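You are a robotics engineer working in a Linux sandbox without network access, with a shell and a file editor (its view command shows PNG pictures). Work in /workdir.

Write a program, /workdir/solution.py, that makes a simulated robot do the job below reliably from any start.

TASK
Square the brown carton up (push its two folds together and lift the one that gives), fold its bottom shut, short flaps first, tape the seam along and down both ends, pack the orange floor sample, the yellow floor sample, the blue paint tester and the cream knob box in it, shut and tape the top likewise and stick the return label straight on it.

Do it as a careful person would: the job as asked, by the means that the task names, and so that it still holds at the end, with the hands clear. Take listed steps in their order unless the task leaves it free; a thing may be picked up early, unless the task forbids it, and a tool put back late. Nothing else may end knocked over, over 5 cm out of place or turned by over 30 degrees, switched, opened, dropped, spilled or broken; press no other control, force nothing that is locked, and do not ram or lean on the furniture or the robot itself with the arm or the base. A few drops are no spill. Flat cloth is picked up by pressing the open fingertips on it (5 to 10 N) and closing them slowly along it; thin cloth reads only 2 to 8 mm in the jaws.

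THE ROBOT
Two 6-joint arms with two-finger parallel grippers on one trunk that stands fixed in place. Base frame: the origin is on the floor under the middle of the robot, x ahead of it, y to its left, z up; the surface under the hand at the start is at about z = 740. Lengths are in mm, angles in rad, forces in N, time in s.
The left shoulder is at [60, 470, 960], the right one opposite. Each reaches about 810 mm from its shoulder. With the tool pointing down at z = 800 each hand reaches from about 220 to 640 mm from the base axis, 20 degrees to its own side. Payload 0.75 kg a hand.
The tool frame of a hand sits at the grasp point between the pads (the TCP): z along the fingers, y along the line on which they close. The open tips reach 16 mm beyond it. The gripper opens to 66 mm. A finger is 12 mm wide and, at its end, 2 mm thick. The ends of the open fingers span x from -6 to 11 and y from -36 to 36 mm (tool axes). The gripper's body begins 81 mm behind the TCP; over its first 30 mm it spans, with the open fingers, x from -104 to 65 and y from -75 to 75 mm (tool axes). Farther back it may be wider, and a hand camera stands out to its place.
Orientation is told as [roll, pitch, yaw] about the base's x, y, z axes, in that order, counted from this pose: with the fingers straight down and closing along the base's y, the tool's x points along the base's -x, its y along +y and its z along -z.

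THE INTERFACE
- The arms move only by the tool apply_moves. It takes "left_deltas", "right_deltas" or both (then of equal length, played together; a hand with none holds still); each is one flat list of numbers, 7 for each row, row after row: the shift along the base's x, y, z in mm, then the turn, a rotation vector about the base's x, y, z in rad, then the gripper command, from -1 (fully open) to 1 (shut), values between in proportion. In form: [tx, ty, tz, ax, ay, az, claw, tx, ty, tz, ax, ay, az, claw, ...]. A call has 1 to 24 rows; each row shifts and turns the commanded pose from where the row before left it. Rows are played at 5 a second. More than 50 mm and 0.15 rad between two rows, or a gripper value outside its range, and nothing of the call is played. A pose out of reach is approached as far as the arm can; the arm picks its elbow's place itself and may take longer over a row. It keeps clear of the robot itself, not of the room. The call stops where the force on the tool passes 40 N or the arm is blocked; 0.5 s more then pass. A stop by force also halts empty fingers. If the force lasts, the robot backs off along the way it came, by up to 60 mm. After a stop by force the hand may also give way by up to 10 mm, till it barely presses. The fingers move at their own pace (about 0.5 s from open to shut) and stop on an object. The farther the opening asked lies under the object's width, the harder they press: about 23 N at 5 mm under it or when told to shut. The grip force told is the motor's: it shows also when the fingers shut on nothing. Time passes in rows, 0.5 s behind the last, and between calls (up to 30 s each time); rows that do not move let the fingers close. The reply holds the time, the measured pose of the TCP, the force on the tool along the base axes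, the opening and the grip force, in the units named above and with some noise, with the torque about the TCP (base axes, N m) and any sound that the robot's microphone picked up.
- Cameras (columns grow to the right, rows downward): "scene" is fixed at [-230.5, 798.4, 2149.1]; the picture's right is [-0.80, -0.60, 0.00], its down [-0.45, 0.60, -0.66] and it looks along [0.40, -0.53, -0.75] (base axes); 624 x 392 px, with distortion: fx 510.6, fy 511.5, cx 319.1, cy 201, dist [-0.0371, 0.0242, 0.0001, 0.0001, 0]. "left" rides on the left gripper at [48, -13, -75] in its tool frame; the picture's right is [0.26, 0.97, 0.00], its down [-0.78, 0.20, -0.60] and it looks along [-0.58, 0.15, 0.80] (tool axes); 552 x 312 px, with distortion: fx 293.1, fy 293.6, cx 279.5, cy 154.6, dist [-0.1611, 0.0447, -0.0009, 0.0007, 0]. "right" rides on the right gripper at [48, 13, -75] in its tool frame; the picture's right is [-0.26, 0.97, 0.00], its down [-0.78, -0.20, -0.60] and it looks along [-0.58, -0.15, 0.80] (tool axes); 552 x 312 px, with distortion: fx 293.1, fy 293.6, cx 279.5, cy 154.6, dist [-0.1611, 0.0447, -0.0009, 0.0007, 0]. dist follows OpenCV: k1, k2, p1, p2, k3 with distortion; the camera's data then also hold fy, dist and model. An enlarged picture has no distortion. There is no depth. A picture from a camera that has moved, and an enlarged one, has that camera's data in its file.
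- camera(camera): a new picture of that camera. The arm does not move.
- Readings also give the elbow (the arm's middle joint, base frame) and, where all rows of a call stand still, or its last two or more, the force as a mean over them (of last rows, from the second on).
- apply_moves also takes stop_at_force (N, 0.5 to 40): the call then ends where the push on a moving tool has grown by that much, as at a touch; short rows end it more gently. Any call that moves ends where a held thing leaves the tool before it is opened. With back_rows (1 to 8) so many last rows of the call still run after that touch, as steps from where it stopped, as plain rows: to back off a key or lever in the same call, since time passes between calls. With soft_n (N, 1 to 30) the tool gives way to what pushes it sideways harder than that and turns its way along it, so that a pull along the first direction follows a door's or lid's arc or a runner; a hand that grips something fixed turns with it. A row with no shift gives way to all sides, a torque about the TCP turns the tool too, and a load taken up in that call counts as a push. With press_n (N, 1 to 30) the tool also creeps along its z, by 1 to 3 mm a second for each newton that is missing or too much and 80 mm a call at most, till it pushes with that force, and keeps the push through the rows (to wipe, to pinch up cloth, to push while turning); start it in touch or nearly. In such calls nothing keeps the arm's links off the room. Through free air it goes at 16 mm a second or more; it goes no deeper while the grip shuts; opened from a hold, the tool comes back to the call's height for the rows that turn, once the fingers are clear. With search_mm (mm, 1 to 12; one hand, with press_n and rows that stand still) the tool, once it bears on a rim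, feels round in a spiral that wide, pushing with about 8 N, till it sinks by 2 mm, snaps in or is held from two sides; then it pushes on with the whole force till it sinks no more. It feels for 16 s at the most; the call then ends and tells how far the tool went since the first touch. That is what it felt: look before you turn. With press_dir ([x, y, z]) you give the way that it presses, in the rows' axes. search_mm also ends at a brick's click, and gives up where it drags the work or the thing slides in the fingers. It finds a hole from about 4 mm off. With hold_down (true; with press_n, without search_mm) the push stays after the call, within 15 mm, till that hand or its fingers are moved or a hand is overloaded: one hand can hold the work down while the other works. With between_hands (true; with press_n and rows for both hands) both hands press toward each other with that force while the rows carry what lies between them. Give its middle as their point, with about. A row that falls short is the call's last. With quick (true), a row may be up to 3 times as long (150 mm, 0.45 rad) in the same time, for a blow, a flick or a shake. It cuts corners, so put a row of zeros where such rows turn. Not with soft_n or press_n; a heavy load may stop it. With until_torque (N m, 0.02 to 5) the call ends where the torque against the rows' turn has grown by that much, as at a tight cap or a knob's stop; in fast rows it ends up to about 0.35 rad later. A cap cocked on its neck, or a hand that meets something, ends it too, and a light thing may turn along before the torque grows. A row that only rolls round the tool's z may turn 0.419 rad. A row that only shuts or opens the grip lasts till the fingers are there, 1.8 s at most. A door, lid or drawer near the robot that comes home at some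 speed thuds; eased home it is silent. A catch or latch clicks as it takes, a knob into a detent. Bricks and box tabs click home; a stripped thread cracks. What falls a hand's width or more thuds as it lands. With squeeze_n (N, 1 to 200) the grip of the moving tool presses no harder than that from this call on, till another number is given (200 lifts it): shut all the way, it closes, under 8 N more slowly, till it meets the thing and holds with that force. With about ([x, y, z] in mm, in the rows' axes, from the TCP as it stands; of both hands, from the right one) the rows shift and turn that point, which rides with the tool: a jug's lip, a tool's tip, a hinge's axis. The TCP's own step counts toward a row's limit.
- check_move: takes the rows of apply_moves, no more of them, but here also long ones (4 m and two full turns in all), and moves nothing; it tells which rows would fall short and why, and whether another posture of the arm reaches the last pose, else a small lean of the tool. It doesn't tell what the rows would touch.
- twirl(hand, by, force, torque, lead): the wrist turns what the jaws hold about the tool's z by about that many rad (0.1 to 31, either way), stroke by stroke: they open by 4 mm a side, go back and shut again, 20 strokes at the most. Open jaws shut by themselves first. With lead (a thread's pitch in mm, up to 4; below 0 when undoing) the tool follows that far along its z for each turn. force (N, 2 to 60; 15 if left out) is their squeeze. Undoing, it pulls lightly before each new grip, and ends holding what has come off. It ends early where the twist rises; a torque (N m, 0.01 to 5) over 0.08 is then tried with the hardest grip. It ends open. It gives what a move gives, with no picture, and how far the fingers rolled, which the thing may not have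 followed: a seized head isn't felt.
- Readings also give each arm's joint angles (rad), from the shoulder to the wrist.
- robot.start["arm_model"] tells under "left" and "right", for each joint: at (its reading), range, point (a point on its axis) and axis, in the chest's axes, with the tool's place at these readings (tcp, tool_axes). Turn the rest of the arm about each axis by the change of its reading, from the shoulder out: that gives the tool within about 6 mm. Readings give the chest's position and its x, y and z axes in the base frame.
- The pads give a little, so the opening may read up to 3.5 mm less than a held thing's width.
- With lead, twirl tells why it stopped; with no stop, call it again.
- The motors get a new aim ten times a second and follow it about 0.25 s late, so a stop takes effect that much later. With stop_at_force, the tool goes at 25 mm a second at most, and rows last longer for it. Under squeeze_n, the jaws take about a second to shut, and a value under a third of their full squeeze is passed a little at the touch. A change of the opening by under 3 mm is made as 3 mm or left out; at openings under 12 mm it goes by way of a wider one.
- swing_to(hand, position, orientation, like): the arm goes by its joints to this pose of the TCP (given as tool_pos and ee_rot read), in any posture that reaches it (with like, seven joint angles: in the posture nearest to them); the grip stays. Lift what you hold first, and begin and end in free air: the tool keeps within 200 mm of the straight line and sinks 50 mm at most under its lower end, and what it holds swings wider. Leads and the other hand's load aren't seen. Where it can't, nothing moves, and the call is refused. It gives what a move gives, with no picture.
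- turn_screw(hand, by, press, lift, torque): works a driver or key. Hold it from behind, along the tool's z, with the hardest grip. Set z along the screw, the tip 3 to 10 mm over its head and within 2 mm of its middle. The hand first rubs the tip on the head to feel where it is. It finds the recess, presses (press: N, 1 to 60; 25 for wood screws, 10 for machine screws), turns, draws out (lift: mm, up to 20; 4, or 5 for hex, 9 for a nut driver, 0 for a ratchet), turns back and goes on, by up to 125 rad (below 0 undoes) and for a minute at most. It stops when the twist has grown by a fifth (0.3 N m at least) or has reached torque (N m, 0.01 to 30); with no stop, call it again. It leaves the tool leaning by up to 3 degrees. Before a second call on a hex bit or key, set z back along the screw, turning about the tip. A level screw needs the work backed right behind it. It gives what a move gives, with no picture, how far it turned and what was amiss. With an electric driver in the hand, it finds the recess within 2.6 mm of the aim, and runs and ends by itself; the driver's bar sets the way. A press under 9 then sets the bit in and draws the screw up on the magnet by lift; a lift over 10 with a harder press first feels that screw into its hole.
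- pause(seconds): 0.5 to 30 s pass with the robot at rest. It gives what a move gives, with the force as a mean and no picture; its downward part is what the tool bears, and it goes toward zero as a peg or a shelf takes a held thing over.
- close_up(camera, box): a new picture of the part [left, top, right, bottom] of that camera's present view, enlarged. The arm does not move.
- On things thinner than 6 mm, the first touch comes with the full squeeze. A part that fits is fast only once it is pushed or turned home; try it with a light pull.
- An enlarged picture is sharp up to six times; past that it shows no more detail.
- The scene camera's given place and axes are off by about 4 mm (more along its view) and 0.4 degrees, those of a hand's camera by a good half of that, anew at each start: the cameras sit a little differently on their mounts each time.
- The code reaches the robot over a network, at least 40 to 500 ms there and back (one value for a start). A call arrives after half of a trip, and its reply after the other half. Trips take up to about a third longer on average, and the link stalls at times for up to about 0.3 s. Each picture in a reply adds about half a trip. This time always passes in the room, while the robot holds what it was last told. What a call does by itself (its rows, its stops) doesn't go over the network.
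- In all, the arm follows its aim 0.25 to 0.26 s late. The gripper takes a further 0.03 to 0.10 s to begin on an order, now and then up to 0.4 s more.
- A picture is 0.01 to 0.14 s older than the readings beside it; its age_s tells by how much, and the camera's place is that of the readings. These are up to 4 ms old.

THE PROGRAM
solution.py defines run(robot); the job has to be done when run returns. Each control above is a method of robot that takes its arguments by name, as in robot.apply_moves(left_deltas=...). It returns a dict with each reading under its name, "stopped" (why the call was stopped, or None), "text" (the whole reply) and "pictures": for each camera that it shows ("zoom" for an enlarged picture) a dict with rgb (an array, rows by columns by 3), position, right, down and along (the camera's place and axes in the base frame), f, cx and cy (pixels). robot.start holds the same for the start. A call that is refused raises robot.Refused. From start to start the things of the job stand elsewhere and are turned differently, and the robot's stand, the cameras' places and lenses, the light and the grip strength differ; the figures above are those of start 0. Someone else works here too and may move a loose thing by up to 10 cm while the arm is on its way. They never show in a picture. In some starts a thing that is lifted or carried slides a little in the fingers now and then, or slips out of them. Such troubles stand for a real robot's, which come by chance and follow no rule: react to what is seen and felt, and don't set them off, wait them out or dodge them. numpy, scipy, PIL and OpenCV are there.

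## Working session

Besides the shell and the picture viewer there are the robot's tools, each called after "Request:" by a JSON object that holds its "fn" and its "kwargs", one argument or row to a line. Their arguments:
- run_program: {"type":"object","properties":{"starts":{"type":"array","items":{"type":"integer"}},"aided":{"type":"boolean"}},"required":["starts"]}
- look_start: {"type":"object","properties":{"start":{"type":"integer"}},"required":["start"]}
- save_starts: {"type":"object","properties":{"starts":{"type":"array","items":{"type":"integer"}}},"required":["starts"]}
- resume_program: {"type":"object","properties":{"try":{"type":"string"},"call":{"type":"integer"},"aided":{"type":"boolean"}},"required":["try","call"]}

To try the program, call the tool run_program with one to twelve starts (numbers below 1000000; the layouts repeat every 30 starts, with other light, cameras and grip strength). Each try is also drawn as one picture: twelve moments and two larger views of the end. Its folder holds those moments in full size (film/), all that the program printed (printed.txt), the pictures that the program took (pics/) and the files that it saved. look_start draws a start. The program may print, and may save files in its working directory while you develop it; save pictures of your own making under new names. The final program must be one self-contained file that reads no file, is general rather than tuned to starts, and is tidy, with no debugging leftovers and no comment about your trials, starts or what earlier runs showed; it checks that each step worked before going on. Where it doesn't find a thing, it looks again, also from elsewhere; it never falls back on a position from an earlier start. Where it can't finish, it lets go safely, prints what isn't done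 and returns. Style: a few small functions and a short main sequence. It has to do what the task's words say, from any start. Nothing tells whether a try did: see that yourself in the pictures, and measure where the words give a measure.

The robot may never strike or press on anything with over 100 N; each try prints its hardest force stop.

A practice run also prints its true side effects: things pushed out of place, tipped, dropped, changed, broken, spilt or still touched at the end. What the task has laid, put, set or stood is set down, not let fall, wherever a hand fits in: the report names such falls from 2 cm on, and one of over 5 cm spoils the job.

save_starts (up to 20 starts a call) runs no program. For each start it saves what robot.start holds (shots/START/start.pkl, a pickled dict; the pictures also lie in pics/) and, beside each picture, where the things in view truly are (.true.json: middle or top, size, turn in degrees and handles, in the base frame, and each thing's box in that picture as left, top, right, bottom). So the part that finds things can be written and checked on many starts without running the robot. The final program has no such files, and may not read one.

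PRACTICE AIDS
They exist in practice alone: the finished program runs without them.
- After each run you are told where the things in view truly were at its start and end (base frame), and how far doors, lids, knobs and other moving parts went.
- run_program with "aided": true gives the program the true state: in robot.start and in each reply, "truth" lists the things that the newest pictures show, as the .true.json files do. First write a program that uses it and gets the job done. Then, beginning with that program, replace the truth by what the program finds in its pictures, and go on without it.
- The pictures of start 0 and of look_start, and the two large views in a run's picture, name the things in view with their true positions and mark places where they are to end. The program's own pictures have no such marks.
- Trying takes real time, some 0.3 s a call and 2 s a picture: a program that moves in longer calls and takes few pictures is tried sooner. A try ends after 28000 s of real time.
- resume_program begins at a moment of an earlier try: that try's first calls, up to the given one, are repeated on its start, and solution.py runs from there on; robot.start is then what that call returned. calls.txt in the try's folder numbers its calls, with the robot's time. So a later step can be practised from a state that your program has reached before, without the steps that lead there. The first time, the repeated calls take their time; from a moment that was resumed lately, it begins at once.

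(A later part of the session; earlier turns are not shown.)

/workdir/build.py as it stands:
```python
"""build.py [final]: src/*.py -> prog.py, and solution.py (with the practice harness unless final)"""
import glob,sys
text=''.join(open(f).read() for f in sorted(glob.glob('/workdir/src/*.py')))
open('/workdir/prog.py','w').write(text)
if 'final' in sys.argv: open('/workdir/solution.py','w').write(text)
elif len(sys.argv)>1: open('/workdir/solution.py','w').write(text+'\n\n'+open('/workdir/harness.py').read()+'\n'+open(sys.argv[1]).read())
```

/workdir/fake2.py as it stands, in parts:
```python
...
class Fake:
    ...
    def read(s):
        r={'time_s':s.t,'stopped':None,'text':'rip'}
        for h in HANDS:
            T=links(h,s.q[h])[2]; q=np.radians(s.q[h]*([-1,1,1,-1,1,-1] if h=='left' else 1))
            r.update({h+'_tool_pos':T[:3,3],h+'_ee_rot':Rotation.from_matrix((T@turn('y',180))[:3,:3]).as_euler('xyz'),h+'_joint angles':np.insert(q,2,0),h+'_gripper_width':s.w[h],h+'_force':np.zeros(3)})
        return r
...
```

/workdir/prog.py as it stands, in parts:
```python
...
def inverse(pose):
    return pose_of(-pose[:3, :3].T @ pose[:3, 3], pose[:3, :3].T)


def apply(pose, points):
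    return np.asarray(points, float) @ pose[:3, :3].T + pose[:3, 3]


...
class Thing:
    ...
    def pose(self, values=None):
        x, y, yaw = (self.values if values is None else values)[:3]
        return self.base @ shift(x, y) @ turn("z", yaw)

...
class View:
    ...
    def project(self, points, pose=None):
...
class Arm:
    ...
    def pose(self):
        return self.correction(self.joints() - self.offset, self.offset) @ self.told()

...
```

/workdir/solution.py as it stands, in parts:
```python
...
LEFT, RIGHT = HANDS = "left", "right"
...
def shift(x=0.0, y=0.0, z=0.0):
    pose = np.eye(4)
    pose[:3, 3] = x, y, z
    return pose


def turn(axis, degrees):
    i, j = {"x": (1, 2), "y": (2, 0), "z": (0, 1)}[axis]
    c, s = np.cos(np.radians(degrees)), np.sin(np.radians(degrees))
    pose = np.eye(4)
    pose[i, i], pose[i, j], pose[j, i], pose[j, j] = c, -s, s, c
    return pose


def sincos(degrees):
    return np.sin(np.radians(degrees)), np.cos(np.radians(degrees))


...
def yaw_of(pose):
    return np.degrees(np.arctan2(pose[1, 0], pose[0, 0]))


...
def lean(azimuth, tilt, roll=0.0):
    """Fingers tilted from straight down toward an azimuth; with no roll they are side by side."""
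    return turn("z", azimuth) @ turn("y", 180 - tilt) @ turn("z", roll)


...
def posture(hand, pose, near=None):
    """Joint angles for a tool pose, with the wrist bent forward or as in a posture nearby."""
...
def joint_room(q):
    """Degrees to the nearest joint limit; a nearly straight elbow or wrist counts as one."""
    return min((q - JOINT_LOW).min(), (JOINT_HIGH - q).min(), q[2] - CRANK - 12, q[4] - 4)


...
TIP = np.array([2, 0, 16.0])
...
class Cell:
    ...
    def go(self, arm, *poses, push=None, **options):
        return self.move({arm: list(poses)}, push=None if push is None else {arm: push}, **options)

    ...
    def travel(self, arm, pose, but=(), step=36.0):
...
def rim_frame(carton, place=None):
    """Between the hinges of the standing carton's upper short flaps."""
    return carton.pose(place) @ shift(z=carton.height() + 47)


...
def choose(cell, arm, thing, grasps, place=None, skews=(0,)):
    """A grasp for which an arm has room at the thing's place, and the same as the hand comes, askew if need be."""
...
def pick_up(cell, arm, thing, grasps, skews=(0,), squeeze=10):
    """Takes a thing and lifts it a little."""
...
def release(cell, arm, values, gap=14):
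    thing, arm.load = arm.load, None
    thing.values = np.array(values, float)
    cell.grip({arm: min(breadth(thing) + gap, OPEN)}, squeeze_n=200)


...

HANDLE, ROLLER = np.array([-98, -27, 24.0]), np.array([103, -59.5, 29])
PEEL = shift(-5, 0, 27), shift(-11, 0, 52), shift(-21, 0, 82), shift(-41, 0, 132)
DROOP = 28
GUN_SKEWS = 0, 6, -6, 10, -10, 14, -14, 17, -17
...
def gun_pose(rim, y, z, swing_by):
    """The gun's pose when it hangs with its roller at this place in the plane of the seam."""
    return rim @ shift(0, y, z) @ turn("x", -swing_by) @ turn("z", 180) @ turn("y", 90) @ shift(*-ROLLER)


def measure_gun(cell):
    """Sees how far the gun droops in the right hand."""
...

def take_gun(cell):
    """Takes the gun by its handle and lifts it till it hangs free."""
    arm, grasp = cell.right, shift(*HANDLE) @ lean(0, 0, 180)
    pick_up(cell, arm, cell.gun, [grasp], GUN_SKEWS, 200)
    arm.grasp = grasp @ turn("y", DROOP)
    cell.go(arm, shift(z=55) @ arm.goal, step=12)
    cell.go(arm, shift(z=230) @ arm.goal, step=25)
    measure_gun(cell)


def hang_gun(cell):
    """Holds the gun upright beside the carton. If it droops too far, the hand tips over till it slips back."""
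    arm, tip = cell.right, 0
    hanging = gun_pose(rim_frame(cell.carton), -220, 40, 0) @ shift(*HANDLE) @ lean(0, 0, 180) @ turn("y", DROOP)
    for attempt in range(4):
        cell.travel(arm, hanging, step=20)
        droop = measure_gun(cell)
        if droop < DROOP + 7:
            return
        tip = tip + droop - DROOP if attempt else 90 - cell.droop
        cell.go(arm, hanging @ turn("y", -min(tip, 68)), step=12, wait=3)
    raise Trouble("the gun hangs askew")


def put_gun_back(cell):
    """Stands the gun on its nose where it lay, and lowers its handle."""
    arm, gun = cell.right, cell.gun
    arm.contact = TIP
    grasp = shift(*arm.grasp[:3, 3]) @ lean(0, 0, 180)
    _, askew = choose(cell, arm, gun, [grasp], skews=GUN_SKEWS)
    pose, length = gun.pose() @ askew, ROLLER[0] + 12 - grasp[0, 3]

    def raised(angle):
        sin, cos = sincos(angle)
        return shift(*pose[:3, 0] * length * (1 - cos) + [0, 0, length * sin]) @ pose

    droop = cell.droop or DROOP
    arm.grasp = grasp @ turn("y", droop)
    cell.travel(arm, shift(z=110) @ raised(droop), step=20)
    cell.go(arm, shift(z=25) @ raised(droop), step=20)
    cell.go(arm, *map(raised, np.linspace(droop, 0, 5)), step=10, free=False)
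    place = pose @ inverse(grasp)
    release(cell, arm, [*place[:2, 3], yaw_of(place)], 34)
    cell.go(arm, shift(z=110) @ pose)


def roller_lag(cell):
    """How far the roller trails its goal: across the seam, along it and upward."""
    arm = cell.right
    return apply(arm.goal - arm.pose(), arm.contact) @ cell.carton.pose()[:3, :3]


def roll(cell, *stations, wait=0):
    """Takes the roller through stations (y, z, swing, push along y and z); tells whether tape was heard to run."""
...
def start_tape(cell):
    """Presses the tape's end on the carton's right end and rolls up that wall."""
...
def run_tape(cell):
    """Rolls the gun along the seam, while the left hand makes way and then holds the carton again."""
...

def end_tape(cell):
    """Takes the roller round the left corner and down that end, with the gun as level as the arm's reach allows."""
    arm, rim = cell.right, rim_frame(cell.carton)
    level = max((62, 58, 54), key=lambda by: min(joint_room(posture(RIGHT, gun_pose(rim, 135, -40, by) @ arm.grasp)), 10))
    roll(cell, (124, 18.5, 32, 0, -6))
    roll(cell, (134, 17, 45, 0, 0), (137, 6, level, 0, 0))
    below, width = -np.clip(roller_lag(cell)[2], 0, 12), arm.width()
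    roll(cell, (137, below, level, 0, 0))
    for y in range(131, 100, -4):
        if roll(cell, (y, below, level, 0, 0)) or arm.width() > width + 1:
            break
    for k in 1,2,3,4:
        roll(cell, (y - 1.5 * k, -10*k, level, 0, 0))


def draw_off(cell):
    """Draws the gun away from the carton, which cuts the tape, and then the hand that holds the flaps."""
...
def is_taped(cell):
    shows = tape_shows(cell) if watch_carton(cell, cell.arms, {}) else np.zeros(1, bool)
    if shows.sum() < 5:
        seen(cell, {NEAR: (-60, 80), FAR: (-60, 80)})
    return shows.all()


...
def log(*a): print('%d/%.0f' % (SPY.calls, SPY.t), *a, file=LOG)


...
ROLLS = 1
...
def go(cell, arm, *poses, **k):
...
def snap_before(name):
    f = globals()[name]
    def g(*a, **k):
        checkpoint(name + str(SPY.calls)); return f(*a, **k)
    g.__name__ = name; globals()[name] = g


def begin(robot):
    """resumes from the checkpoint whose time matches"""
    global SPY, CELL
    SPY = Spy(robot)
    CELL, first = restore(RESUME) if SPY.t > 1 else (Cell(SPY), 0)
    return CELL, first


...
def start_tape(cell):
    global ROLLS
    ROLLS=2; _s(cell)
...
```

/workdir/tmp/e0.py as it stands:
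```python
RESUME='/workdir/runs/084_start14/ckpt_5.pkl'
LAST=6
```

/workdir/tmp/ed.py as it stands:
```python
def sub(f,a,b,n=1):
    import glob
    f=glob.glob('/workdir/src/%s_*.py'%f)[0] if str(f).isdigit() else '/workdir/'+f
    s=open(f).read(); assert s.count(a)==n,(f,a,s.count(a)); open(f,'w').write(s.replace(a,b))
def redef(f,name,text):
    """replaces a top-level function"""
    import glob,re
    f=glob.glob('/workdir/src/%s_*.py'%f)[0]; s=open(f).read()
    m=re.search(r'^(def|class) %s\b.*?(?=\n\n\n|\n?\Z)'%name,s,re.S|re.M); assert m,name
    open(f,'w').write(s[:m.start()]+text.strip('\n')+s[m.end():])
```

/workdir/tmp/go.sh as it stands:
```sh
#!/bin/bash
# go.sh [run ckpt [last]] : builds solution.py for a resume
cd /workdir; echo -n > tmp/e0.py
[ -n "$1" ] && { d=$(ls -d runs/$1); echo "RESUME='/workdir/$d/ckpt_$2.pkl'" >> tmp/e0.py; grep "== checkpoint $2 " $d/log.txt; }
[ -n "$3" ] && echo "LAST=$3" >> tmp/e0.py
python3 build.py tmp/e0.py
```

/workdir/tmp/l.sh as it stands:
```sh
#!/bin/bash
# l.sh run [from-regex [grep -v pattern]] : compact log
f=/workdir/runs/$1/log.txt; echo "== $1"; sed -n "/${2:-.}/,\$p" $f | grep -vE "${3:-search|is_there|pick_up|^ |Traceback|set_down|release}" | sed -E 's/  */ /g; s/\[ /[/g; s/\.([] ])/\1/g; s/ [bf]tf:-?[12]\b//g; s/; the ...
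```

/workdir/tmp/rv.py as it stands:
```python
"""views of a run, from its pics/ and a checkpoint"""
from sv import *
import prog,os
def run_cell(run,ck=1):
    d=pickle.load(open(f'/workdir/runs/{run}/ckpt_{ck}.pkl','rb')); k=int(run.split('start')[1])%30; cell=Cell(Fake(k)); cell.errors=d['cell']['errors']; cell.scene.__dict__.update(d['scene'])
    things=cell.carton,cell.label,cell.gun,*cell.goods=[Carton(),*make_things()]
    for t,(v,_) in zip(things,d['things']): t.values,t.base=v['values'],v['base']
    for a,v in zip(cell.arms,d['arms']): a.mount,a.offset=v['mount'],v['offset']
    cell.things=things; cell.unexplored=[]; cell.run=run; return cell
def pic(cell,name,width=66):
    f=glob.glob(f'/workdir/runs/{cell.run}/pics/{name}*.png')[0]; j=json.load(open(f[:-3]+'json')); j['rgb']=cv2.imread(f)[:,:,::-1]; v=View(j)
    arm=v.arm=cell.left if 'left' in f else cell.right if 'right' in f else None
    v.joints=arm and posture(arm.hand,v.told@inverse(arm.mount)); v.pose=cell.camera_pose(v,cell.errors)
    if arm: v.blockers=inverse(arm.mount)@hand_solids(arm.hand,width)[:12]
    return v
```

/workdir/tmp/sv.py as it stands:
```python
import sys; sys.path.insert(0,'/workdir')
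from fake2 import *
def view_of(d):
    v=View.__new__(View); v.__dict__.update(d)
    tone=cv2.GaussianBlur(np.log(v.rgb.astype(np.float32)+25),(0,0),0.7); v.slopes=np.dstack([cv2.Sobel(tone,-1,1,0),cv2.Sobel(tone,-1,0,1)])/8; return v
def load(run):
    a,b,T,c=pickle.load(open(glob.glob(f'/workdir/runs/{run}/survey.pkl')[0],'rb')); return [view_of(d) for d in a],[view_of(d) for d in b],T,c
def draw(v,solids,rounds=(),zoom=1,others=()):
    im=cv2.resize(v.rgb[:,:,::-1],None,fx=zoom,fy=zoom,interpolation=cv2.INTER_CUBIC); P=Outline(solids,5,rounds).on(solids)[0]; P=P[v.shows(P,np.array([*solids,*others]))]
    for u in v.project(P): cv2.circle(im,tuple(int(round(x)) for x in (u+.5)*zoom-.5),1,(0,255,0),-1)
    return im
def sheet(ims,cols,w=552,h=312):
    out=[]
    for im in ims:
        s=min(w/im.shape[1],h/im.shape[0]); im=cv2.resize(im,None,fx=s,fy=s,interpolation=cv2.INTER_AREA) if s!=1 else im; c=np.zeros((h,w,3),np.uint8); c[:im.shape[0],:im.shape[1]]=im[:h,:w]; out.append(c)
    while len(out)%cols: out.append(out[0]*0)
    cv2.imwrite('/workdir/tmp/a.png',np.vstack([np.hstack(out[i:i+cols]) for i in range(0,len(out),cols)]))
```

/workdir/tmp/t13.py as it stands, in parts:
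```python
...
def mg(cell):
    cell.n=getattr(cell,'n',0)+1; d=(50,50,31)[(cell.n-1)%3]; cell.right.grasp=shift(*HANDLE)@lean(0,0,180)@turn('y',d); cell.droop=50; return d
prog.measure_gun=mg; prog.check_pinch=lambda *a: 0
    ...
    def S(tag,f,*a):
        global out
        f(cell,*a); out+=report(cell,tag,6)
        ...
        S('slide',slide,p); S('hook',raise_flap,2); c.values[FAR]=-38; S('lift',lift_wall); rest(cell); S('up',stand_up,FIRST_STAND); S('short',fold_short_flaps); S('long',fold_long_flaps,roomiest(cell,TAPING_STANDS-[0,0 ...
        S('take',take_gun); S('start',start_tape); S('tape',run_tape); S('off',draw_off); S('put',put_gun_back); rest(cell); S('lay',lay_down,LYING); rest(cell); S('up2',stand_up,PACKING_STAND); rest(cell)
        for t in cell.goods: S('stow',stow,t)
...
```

```bash
cd /workdir/tmp; cat > t31.py <<'E'
from rv import *
out=[]
for run in '084_start14','084_start17','084_start26','084_start1':
  cell=run_cell(run,1); G=cell.gun.pose(); best=[]
  for f in sorted(glob.glob(f'/workdir/runs/{run}/pics/*_right.png')):
    n=os.path.basename(f)[:-4]; v=pic(cell,n); p=apply(G,[[-90,-27,40]]); px=v.project(p)[0]
    d=v.pose[:3,3]-p[0]
    if (px>60).all() and (px<v.size-60).all() and apply(inverse(v.pose),p)[0,2]>0 and px[1]<190 and 150<np.linalg.norm(d): best.append((np.linalg.norm(d)/(d[2]/np.linalg.norm(d))**2,n,v))
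  for d,n,v in sorted(best,key=lambda b:b[0])[:1]:
    xs,ys=np.meshgrid(np.arange(-200,0,0.35),np.arange(30,-90,-0.35))
    P=apply(G,np.stack([xs,ys,xs*0+44],-1).reshape(-1,3)); px=v.project(P).reshape(*xs.shape,2).astype('float32')
    im=cv2.remap(v.rgb[:,:,::-1].copy(),px[...,0],px[...,1],cv2.INTER_CUBIC); im=(255*(im/255.)**0.7).astype('uint8')
    for x in range(-180,0,20):
        for y in range(-80,30,20): cv2.circle(im,(int((x+200)/0.35),int((30-y)/0.35)),2,(0,255,0) if x!=-100 and y else (255,255,0),-1)
    cv2.putText(im,'%s %s'%(n,apply(inverse(G),v.pose[:3,3]).round()),(5,15),0,.5,(0,255,0)); out.append(im)
cv2.imwrite('a.png',np.vstack([np.hstack(out[:2]),np.hstack(out[2:4])]))
E
python3 t31.py
```

```text
(no output)
```

View /workdir/tmp/a.png

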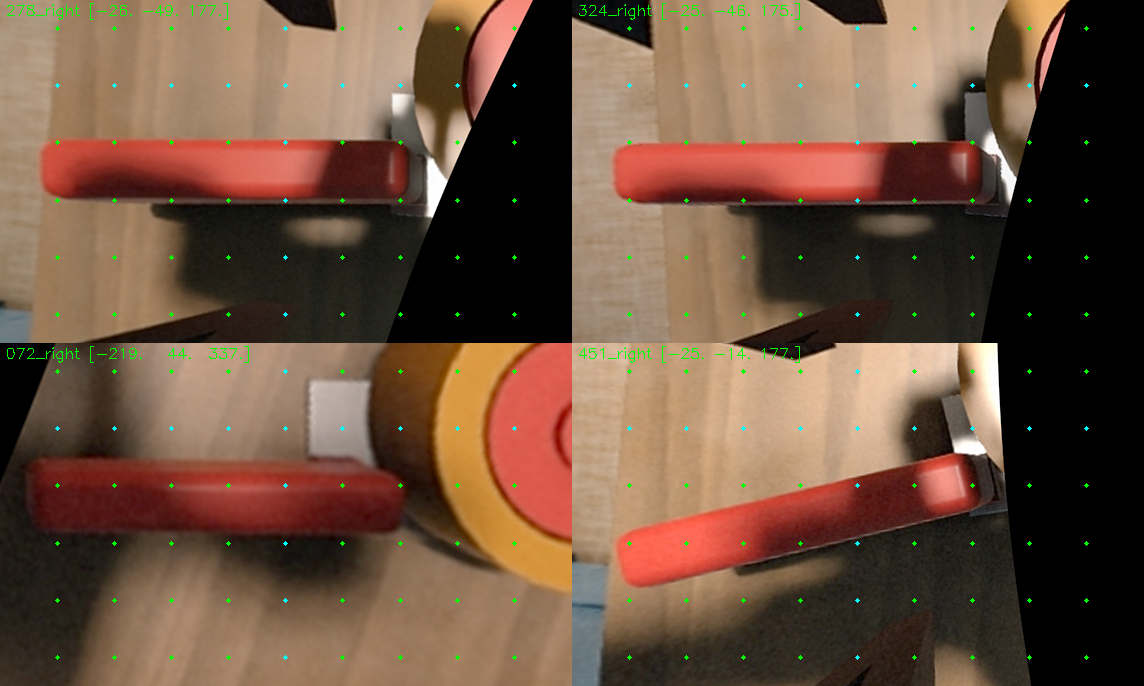

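```bash
cd /workdir; cat src/7_goods.py
```

```text
# ---------------------------------------------------------------- loose things

WORK_AREA = np.array([block([240, -300, 700], [600, 205, 800]), block([240, 200, 700], [420, 290, 800])])
LANES = {"orange sample": ((25,), 0), "yellow sample": ((-10, 3), 0), "knob box": ((-25,), 0), "paint tester": ((8,), 20)}
PACKING_TILT = 12
TILTS, SKEWS = (PACKING_TILT, 24, 35, 46), (0, 12, -12)


def breadth(thing):
    return 2 * halves(thing.boxes)[-1, 1]


def top_grasps(thing, tilts=(PACKING_TILT,)):
    """Tool poses across a thing's middle, in its frame."""
    point = [0, 0, max(corners(thing.boxes)[:, 2].max() - 16, 4)]
    return [tip_at(point, lean(azimuth, tilt)) for tilt in tilts for azimuth in range(0, 360, 180 if thing.turning else 20)]


def above(pose):
    return shift(z=50) @ pose @ shift(25, 0, -20)


def choose(cell, arm, thing, grasps, place=None, skews=(0,)):
    """A grasp for which an arm has room at the thing's place, and the same as the hand comes, askew if need be."""
    place = thing.pose() if place is None else place
    opening = 22 if thing is cell.label else min(breadth(thing) + 20, OPEN)
    for skew in skews:
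        for grasp in grasps:
            askew = pose_of(grasp[:3, 3], turn("z", skew)[:3, :3] @ grasp[:3, :3])
            if cell.room(arm, [place @ askew, above(place @ askew)], [thing], opening) > 3:
                return grasp, askew
    return None


def hover(cell, arm, thing, grasps, skews=(0,)):
    """Brings the hand before a thing and makes sure from there where that lies; gives a grasp and its pose."""
    for attempt in range(2):
        views = [look(cell, arm, corners(thing.solids()).mean(0), 300 if thing in (cell.gun, cell.label) else 250, attempt)]
        if not is_there(cell, thing, views, 0.8):
            search(cell, thing, [arm], views)
        choice = choose(cell, arm, thing, grasps, skews=skews)
        if choice is None:
            raise Trouble(f"the {thing.name} cannot be reached")
        arm.opening = 22 if thing is cell.label else OPEN
        cell.travel(arm, above(thing.pose() @ choice[1]))
        if is_there(cell, copy(thing), [cell.hand_view(arm)], 0.5):
            break
    return choice[0], thing.pose() @ choice[1]


def pick_up(cell, arm, thing, grasps, skews=(0,), squeeze=10):
    """Takes a thing and lifts it a little."""
    grasp, pose = hover(cell, arm, thing, grasps, skews)
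    arm.opening = min(breadth(thing) + 30, OPEN)
    cell.settle({arm: shift(z=30) @ pose})
    if cell.go(arm, pose, step=8, stop_at_force=15):
        raise Trouble(f"the fingers met something at the {thing.name}")
    cell.settle({arm: pose})
    cell.grip({arm: 0}, squeeze_n=squeeze)
    if abs(arm.width() - breadth(thing)) > 7:
        raise Trouble(f"the {thing.name} was missed")
    arm.load, arm.grasp = thing, grasp
    cell.go(arm, shift(z=45) @ pose, step=12)


def release(cell, arm, values, gap=14):
    thing, arm.load = arm.load, None
    thing.values = np.array(values, float)
    cell.grip({arm: min(breadth(thing) + gap, OPEN)}, squeeze_n=200)


def set_down(cell, arm, values):
    """Sets what the hand holds down at these values on its base."""
    pose = arm.load.pose(values) @ arm.grasp
    cell.travel(arm, shift(z=35) @ pose, step=30)
    cell.settle({arm: shift(z=8) @ pose}, step=12)
    cell.go(arm, shift(z=-2) @ pose, step=4, free=False)
    release(cell, arm, values)
    cell.go(arm, shift(z=60) @ pose, step=15)


def is_ready(cell, thing, values=None):
    """Whether a thing lies out of the carton's way, and so that the left hand can take it for packing."""
    return apart(thing.solids(values), cell.reserved) > 0 and choose(cell, cell.left, thing, top_grasps(thing), thing.pose(values))


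def parking(cell, arm):
    """A free place, far to the left, where what the hand holds will lie ready."""
    thing, others = arm.load, cell.solids([cell.carton])
    thing.base = shift(z=TABLE)
    places = sorted(grid(range(330, 660, 20), range(235, 375, 15), range(-180, 180, 30)),
                    key=lambda values: values[0] - 2 * values[1] + 0.2 * abs(values[2] - thing.values[2]))
    for gap, values in product((25, 8), places):
        solids = thing.solids(values)
        if (corners(solids)[:, 0].min() > 300 and corners(solids)[:, 1].max() < 398 and apart(solids, others) > gap
                and is_ready(cell, thing, values) and choose(cell, arm, thing, [arm.grasp], thing.pose(values))):
            return values
    raise Trouble(f"there is no room for the {thing.name}")


def midway(cell, arm):
    """A place, on the flat carton or clear of it, where the left hand can take over what the right one holds."""
    thing, carton = arm.load, cell.carton
    for values in sorted(grid(range(340, 500, 20), range(-80, 81, 20), range(-180, 180, 20)), key=lambda values: abs(values[1])):
        on_top = (np.abs(apply(inverse(carton.pose()), corners(thing.solids(values)))[:, :2]) < [120, 175]).all()
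        thing.base = shift(z=TABLE + 10 * on_top)
        if (apart(thing.solids(values), cell.solids([carton] * int(on_top))) > 25
                and choose(cell, arm, thing, [arm.grasp], thing.pose(values))
                and choose(cell, cell.left, thing, top_grasps(thing), thing.pose(values))):
            return values
    raise Trouble(f"there is no place to hand the {thing.name} over")


def nearer_arm(cell, thing):
    return cell.left if thing.values[1] > 0 else cell.right


def corridor(cell, thing):
    """The room that a thing needs to be dragged straight toward the nearer shoulder till it is in reach."""
    way = shoulder(nearer_arm(cell, thing).hand)[:2] - thing.values[:2]
    length, width = max(np.linalg.norm(way) - 575, 0), np.linalg.norm(halves(thing.boxes)[0, :2]) * 2 + 20
    return on_table(*thing.values[:2], np.degrees(np.arctan2(way[1], way[0]))) @ upright(length / 2 + 15, 0, length + width - 30, width, 0, 60)


def draw_near(cell, arm, thing):
    """Drags a thing that lies too far off for a grasp by the shortest free way toward the shoulder."""
    top = [0, 0, corners(thing.boxes)[:, 2].max() + 2]
    hover(cell, arm, thing, [inverse(thing.pose()) @ pressing(arm, apply(thing.pose(), top))])
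    start, others = apply(thing.pose(), top), cell.solids([thing])
    for move in sorted(grid(span(260, 20), span(260, 20), [0]), key=np.linalg.norm):
        moves = np.linspace([0, 0, 0], move, 6)
        if (np.hypot(*(start + move - shoulder(arm.hand))[:2]) < 585
                and all(apart(shift(*part) @ thing.solids(), others) > 9 for part in moves[2:])):
            drag(cell, {arm: start - 8 * move / (np.linalg.norm(move) + 1) + moves}, 5)
            thing.values[:2] += move[:2]
            return
    raise Trouble(f"the {thing.name} is hemmed in")


def difficulty(cell, thing):
    """0 if the left hand can take a thing, 1 if only the right one can, 2 if neither."""
    grasps = top_grasps(thing, TILTS)
    return next((k for k, arm in enumerate(cell.arms) if choose(cell, arm, thing, grasps, skews=SKEWS)), 2)


def bring_on(cell, thing, stage):
    """Takes a thing one stage further on its way to where it lies ready."""
    if stage == 2:
        arm = nearer_arm(cell, thing)
        draw_near(cell, arm, thing)
    else:
        arm = cell.arms[stage]
        pick_up(cell, arm, thing, top_grasps(thing, TILTS), SKEWS)
        set_down(cell, arm, (parking, midway)[stage](cell, arm))
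    if arm is cell.right:
        cell.travel(arm, rest_pose(arm))


def stow(cell, thing):
    """Lays a thing in its lane. The hand nearly fills the carton, so it tilts about its middle to reach a side."""
    arm, rim, (tilts, floor) = cell.left, rim_frame(cell.carton), LANES[thing.name]
    pick_up(cell, arm, thing, top_grasps(thing))

    def inside(x, tilt, z=None):
        attitude = turn("y", -tilt) @ lean(-90, PACKING_TILT)
        rail, points = apply(attitude, [-5, 0, -93]), corners(attitude @ arm.held())
        return rim @ shift(x - rail[0], -points[:, 1].mean(), floor - 96 - points[:, 2].min() if z is None else z - rail[2]) @ attitude

    side, last = np.sign(tilts[0]), [inside(0, tilt) for tilt in tilts]
    way = [inside(x * side, 20 * side, z) for x, z in ((-35, 254), (-35, 168), (10, 138), (10, 115), (-7, 88), (-7, 61))]
    cell.travel(arm, way[0], step=30)
    cell.settle({arm: way[0]})
    cell.go(arm, *way[1:4], step=12, free=False)
    cell.go(arm, *[pose for pose in way[4:] if pose[2, 3] > last[0][2, 3] + 12], *[shift(z=8) @ pose for pose in last], last[-1],
            step=8, free=False)
    leave = shift(z=30) @ last[-1], inside(0, 0.7 * tilts[-1], 144), inside(0, 0, 234)
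    release(cell, arm, thing.values, 8)
    cell.things.remove(thing)
    cell.go(arm, leave[0], step=8, free=False)
    cell.go(arm, *leave[1:], step=15)
```

```bash
cd /workdir/tmp; cat > e.py <<'E'
from ed import *
sub(8,"HANDLE, ROLLER = np.array([-98, -27, 24.0]), np.array([103, -59.5, 29])","HANDLE, ROLLER = np.array([-73, -29, 24.0]), np.array([104, -60.5, 29])")
sub(8,"DROOP = 28","LYING_DROOP, DROOP = 20, 33")
redef(8,'HeldGun','''
def gun_grasp(droop, handle=HANDLE):
    """The tool's pose in the gun's frame, when the gun has turned by an angle about the pads."""
    return shift(*handle) @ lean(0, 0, 180) @ turn("y", droop) @ shift(z=-11)


class HeldGun(Thing):
    """The tape gun in the jaws; its joint is the angle by which it droops about the pads."""

    def __init__(self, arm):
        super().__init__("tape gun", arm.load.boxes[1:], values=(0, 0, 0, DROOP))
        self.base = arm.pose() @ inverse(gun_grasp(0, [0, 0, 0]))

    def frame(self, droop):
        return turn("y", droop) @ shift(*-HANDLE)

    def shape(self, joints):
        return self.frame(*joints) @ self.boxes
''')
redef(8,'take_gun','''
def take_gun(cell):
    """Takes the gun by its handle, close to the roll, and lifts it till it hangs free."""
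    arm = cell.right
    pick_up(cell, arm, cell.gun, [gun_grasp(LYING_DROOP)], GUN_SKEWS, 200)
    arm.grasp = gun_grasp(DROOP)
    cell.go(arm, shift(z=55) @ arm.goal, step=12)
    cell.go(arm, shift(z=210) @ arm.goal, step=25)
    measure_gun(cell)
''')
sub(8,'''gun_pose(rim_frame(cell.carton), -220, 40, 0) @ shift(*HANDLE) @ lean(0, 0, 180) @ turn("y", DROOP)''','''gun_pose(rim_frame(cell.carton), -220, 40, 0) @ gun_grasp(DROOP)''')
sub(8,"if attempt else 90 - cell.droop","if attempt else 95 - cell.droop")
sub(8,"for attempt in range(4):\n        cell.travel(arm, hanging","for attempt in range(5):\n        cell.travel(arm, hanging")
redef(8,'put_gun_back','''
def put_gun_back(cell):
    """Stands the gun on its nose where it lay, and lowers its handle."""
    arm, gun = cell.right, cell.gun
    arm.contact, handle = TIP, apply(arm.grasp, [0, 0, 11])
    grasp, askew = choose(cell, arm, gun, [gun_grasp(LYING_DROOP, handle)], skews=GUN_SKEWS)
    pose, length = gun.pose() @ askew, ROLLER[0] + 12 - handle[0]
    place = pose @ inverse(grasp)

    def raised(angle):
        sin, cos = sincos(angle)
        return shift(*place[:3, 0] * length * (1 - cos) + [0, 0, length * sin]) @ pose

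    slope = max(cell.droop, DROOP) - LYING_DROOP
    arm.grasp = gun_grasp(LYING_DROOP + slope, handle)
    cell.travel(arm, shift(z=110) @ raised(slope), step=20)
    cell.go(arm, shift(z=25) @ raised(slope), step=20)
    cell.go(arm, *map(raised, np.linspace(slope, 0, 5)), step=10, free=False)
    release(cell, arm, [*place[:2, 3], yaw_of(place)], 30)
    cell.go(arm, shift(z=110) @ pose)
''')
redef(8,'end_tape','''
def end_tape(cell):
    """Takes the roller round the left corner and down that end, with the gun as level as the arm's reach allows."""
    arm, rim = cell.right, rim_frame(cell.carton)
    level = max((68, 64, 60, 56, 52), key=lambda by: min(joint_room(posture(RIGHT, gun_pose(rim, 138, -35, by) @ arm.grasp)), 10))
    log('level', level)
    roll(cell, (124, 18.5, 32, 0, -6))
    roll(cell, (136, 17, 45, 0, 0), (140, 3, level, 0, 0))
    for press in (6, 8, 10):
        roll(cell, (140, -np.clip(roller_lag(cell)[2], 0, 10), level, 0, 0))
        heard = roll(cell, (127, 6, level, -press, 0), wait=2)
        if roll(cell, (125, -10, level, -press, 0)) or heard:
            break
        roll(cell, (140, 3, level, 0, 0))
    roll(cell, (121, -32, level, -press, 0))
''')
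E
python3 e.py; cd ..; tmp/go.sh 090_start14 take_gun228; cat > tmp/x1.py <<'E'
snap_before('end_tape')
def run(robot):
    global ROLLS
    cell, _ = begin(robot)
    take_gun(cell); ROLLS = 2
    try: start_tape(cell); run_tape(cell); end_tape(cell)
    finally: ROLLS = 1; draw_off(cell)
    put_gun_back(cell); is_taped(cell)
E
cat tmp/x1.py >> solution.py
```

```text
229/610 == checkpoint take_gun228 after 
```

Request:
{"fn": "resume_program", "kwargs": {
  "try": "090_start14",
  "call": 229,
  "aided": true
}}

```text
start 14: the program ran to its end; ended at 809 s after 82 calls; force stops 0; side effects: none; picture: runs/091_start14/film.png
truly, at the start (base frame, mm): brown carton middle [478.0, 70.0, 742.0], turned -90.0 degrees; orange floor sample middle [380.0, 326.0, 750.0], turned -67.0 degrees; brown carton inside top [433.0, 70.0, 823.0], turned -90.0 degrees; yellow floor sample middle [466.0, 275.0, 750.0], turned -92.0 degrees; blue paint tester middle [548.0, 285.0, 760.0], turned -141.0 degrees; cream knob box middle [728.0, 265.0, 759.0], turned -72.0 degrees; return label middle [698.0, -200.0, 815.0], turned -90.0 degrees; brown carton left bottom flap middle [391.0, 100.0, 748.0], turned to 0.0 degrees (shut 90.0, open 0.0); brown carton left wall middle [478.0, 100.0, 748.0], turned to 2.0 degrees (shut 90.0, open 0.0); brown carton front bottom flap middle [387.0, 70.0, 742.0], turned to 0.0 degrees (shut 90.0, open 0.0); brown carton back bottom flap middle [387.0, -90.0, 751.0], turned to 0.0 degrees (shut 90.0, open 0.0); brown carton right bottom flap middle [391.0, -120.0, 745.0], turned to -0.0 degrees (shut 90.0, open 0.0); brown carton left top flap middle [565.0, 100.0, 748.0], turned to 0.0 degrees (shut 90.0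, open 0.0); brown carton front top flap middle [569.0, 70.0, 742.0], turned to 0.0 degrees (shut 90.0, open 0.0); brown carton back wall middle [478.0, -90.0, 751.0], turned to 178.0 degrees (shut 90.0, open 0.0); brown carton right wall middle [478.0, -120.0, 745.0], turned to 2.0 degrees (shut 90.0, open 0.0)
truly, at the end (base frame, mm): brown carton middle [358.0, -135.0, 871.0], turned -35.0 degrees; orange floor sample middle [363.0, 371.0, 750.0], turned 1.0 degrees; brown carton inside top [405.0, -68.0, 916.0], turned -35.0 degrees; yellow floor sample middle [466.0, 275.0, 750.0], turned -92.0 degrees; blue paint tester middle [465.0, 373.0, 760.0], turned -143.0 degrees; cream knob box middle [604.0, 281.0, 759.0], turned -59.0 degrees; return label middle [698.0, -200.0, 815.0], turned -90.0 degrees; brown carton right bottom flap middle [463.0, -109.0, 913.0], turned to 96.8 degrees (shut 90.0, open 0.0); brown carton left bottom flap middle [346.0, -26.0, 912.0], turned to 98.9 degrees (shut 90.0, open 0.0); brown carton left wall middle [313.0, -3.0, 871.0], turned to 90.4 degrees (shut 90.0, open 0.0); brown carton right wall middle [496.0, -132.0, 871.0], turned to 90.4 degrees (shut 90.0, open 0.0); brown carton front bottom flap middle [382.0, -102.0, 922.0], turned to 90.6 degrees (shut 90.0, open 0.0); brown carton back bottom flap middle [428.0, -33.0, 922.0], turned to 90.8 degrees (shut 90.0, open 0.0); brown carton back wall middle [451.0, 0.0, 871.0], turned to 89.6 degrees (shut 90.0, open 0.0); brown carton left top flap middle [313.0, -3.0, 784.0], turned to 0.0 degrees (shut 90.0, open 0.0); brown carton right top flap middle [496.0, -132.0, 784.0], turned to 0.2 degrees (shut 90.0, open 0.0)
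truly, parts that move: brown carton left bottom flap turns from 90 (shut) to 0 (open) degrees: 0 at the start, 0 to 99.2 on the way, 98.9 at the end; brown carton left wall turns from 90 (shut) to 0 (open) degrees: 2 at the start, 2 to 90.8 on the way, 90.4 at the end; brown carton front bottom flap turns from 90 (shut) to 0 (open) degrees: 0 at the start, 0 to 90.7 on the way, 90.6 at the end; brown carton back bottom flap turns from 90 (shut) to 0 (open) degrees: 0 at the start, -36.7 to 90.8 on the way, 90.8 at the end; brown carton right bottom flap turns from 90 (shut) to 0 (open) degrees: -0 at the start, -0 to 97.5 on the way, 96.8 at the end; brown carton left top flap turns from 90 (shut) to 0 (open) degrees: 0 at the start, 0 to 0 on the way, 0 at the end; brown carton front top flap turns from 90 (shut) to 0 (open) degrees: 0 at the start, -0.7 to 1.2 on the way, 0.6 at the end; brown carton back wall turns from 90 (shut) to 0 (open) degrees: 178 at the start, 89.2 to 178 on the way, 89.6 at the end
```

```bash
cd /workdir; W=150 tmp/l.sh 091_start14 . 'search|is_there|^ |Traceback|set_down|release|let_go' | tail -46
```

```text
== 091_start14
239/633 pick_up tape gun l err[-1 2 -1] w65 r err[-0 1 -4] w22
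244/638 measure_gun droop 32 grip 26.5 21.7 true 30
249/651 measure_gun droop 28 grip 26.3 21.7 true 30
253/661 roll [-125 -32] read [-2 -129 -39] [3 -124 -45] [4 -10 -8] w21.9 rip
255/663 roll [-125 -10] read [-3 -122 -21] [1 -125 -40] [1 -6 -9] w22.9
257/667 roll [-125 14] read [-3 -121 3] [1 -124 -15] [2 -7 -8] w23.0 rip
259/671 roll [-124 29] read [0 -122 27] [3 -121 18] [5 -4 -7] w22.2 rip
261/676 roll [-102 31] read [-2 -94 28] [1 -91 22] [8 -3 -4] w21.8
263/680 roll [-102 19] read [-2 -99 22] [1 -91 17] [4 -3 8] w21.7 rip
265/686 roll [15 19] read [1 15 22] [3 21 17] [-2 -3 7] w21.7 rip, rip, rip, rip
269/698 roll [85 19] read [-3 95 22] [4 89 17] [-3 -2 8] w21.7 rip, rip, rip
273/705 roll [106 19] read [-2 104 21] [3 96 17] [-4 -4 8] w21.7
274/707 == checkpoint end_tape273 after 
274/707 level 68
276/710 roll [124 19] read [-4 115 18] [2 103 17] [-3 -5 3] w21.9 rip
278/717 roll [140 3] read [-2 140 1] [3 131 0] [-7 -10 -3] w21.7
280/719 roll [140 -2] read [-2 139 -2] [3 132 -4] [-0 -0 -2] w21.7
282/722 roll [127 6] read [-1 121 -3] [-19 145 -16] [7 17 -5] w22.4 rip
284/724 roll [125 -10] read [-2 119 -12] [-23 145 -26] [0 7 -2] w22.6
286/727 roll [121 -32] read [-2 115 -32] [-30 144 -50] [-1 6 -1] w22.9 rip
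287/727 end_tape l err[15 4 6] w0 r err[4 -3 -2] w23 | [354 -133 874] -37.0/90 bbf:91 fbf:91 lbf:99 lw:90 rbf:97
289/738 ~ heard: snap ['draw_off:1545', 'play:649']
289/738 roll [185 50] read [0 181 40] [8 6 -2] w22.1 snap
300/772 put_gun_back l err[-3 -1 7] w0 r err[1 2 -4] w48 | [358 -135 871] -35.0/90 bbf:91 fbf:91 lbf:99 lw:90 rbf:97
306/792 watch_carton fit 0.86 [404 -70 54 92 90 95 90 96] | [358 -135 871] -35.0/90 bbf:91 fbf:91 lbf:99 lw:90 rbf:97
311/808 tape_shows ################
```

```bash
cd /workdir/tmp; cat > e.py <<'E'
from ed import *
redef(8,'end_tape','''
def end_tape(cell):
    """Takes the roller round the left corner and down that end, pressing harder until the tape is heard to run."""
    arm, rim = cell.right, rim_frame(cell.carton)
    level = max((68, 64, 60, 56, 52), key=lambda by: min(joint_room(posture(RIGHT, gun_pose(rim, 138, -35, by) @ arm.grasp)), 10))
    roll(cell, (124, 18.5, 32, 0, -6))
    roll(cell, (136, 17, 45, 0, 0), (141, 3, level, 0, 0))
    roll(cell, (141, -np.clip(roller_lag(cell)[2], 0, 10), level, 0, 0))
    y = 133
    for z in (4, -14, -32):
        while not roll(cell, (y, z, level, -4, 0), wait=1) and y > 112 and z != -14:
            y -= 5
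        y -= 1
''')
s=open('t13.py').read()
s=s.replace("cell.right.grasp=shift(*HANDLE)@lean(0,0,180)@turn('y',d)","cell.right.grasp=gun_grasp(d)").replace("S('tape',run_tape);","S('tape',run_tape); S('end',end_tape);")
open('t13.py','w').write(s)
E
python3 e.py; cd ..; python3 build.py; cd tmp; (python3 t13.py 0 1 2 3 4 5 6 7 > o1.txt &) ; python3 t13.py 8 9 10 11 12 13 14 15 > o2.txt; sleep 20; cat o1.txt o2.txt | cut -c1-330
```

```text
0  (462, -20, 0) put{Rq5=-2} start{Rq5=-1} put{Rq5=-2} label{Rcarto=-1, Lcarto=-1} 432 1095 39s
1  (462, -20, 0) stow{Lyello=3} start{Rlabel=0} label{Rcarto=-1, Lcarto=-1} 435 1113 40s
2  clear{Lyello=-10} (462, -20, 0) stow{Lknob =1} label{Rcarto=-1, Lcarto=-1} 407 1029 37s
3  clear{Lknob =-13} (462, -20, 0) label{Rcarto=-1, Lcarto=-1} 438 1091 41s
4  (462, -20, 0) label{Rcarto=-1, Lcarto=-1} 398 1014 35s
5  (455, -10, -4) lift{Lplat=3, Rplat=6} up{Lq5=-1} label{Rcarto=-1, Lcarto=-1} 384 997 33s
6  clear{Lknob =2} (462, -20, 0) stow{Lyello=4} label{Rcarto=-1, Lcarto=-1} 446 1145 40s
7  (462, -20, 0) label{Rcarto=-1, Lcarto=-1} 418 1063 34s
8  clear{Lknob =-15} (462, -20, 0) label{Rcarto=-1, Lcarto=-1} 440 1120 40s
9  (458, 4, 0) lift{Lplat=6} stow{Lyello=4} label{Rcarto=-1, Lcarto=-1} 401 1027 38s
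10  (462, -20, 0) label{Rcarto=-1, Lcarto=-1} 434 1119 41s
11  (462, -20, 0) start{Rlabel=0} label{Rcarto=-1, Lcarto=-1} 448 1147 42s
12  clear{Lknob =-12} (456, -20, -1) lift{Lplat=4} label{Rcarto=-1, Lcarto=-1} 413 1067 36s
13  clear{Lorang=-8} (456, -20, -1) lift{Lplat=4} take{Rq5=0} start{Rq5=-3} put{Rq5=-3} stow{Lpaint=3} take{Rq5=0} start{Rq5=-3} put{Rq5=-3} label{Rcarto=-1, Lcarto=-1} 424 1084 36s
14  clear{Lknob =-15} (462, -20, 0) label{Rcarto=-1, Lcarto=-1} 394 1013 34s
15  clear{Lknob =-13} (456, -20, -1) lift{Lplat=4} take{Rq5=0} start{Rq5=-3} put{Rq5=-3} stow{Lpaint=0} take{Rq5=0} start{Rq5=-3} put{Rq5=-3} label{Rcarto=-1, Lcarto=-1} 412 1053 34s
```

```bash
cd /workdir; tmp/go.sh; echo "snap_before('take_gun')" >> solution.py
```

```text
(no output)
```

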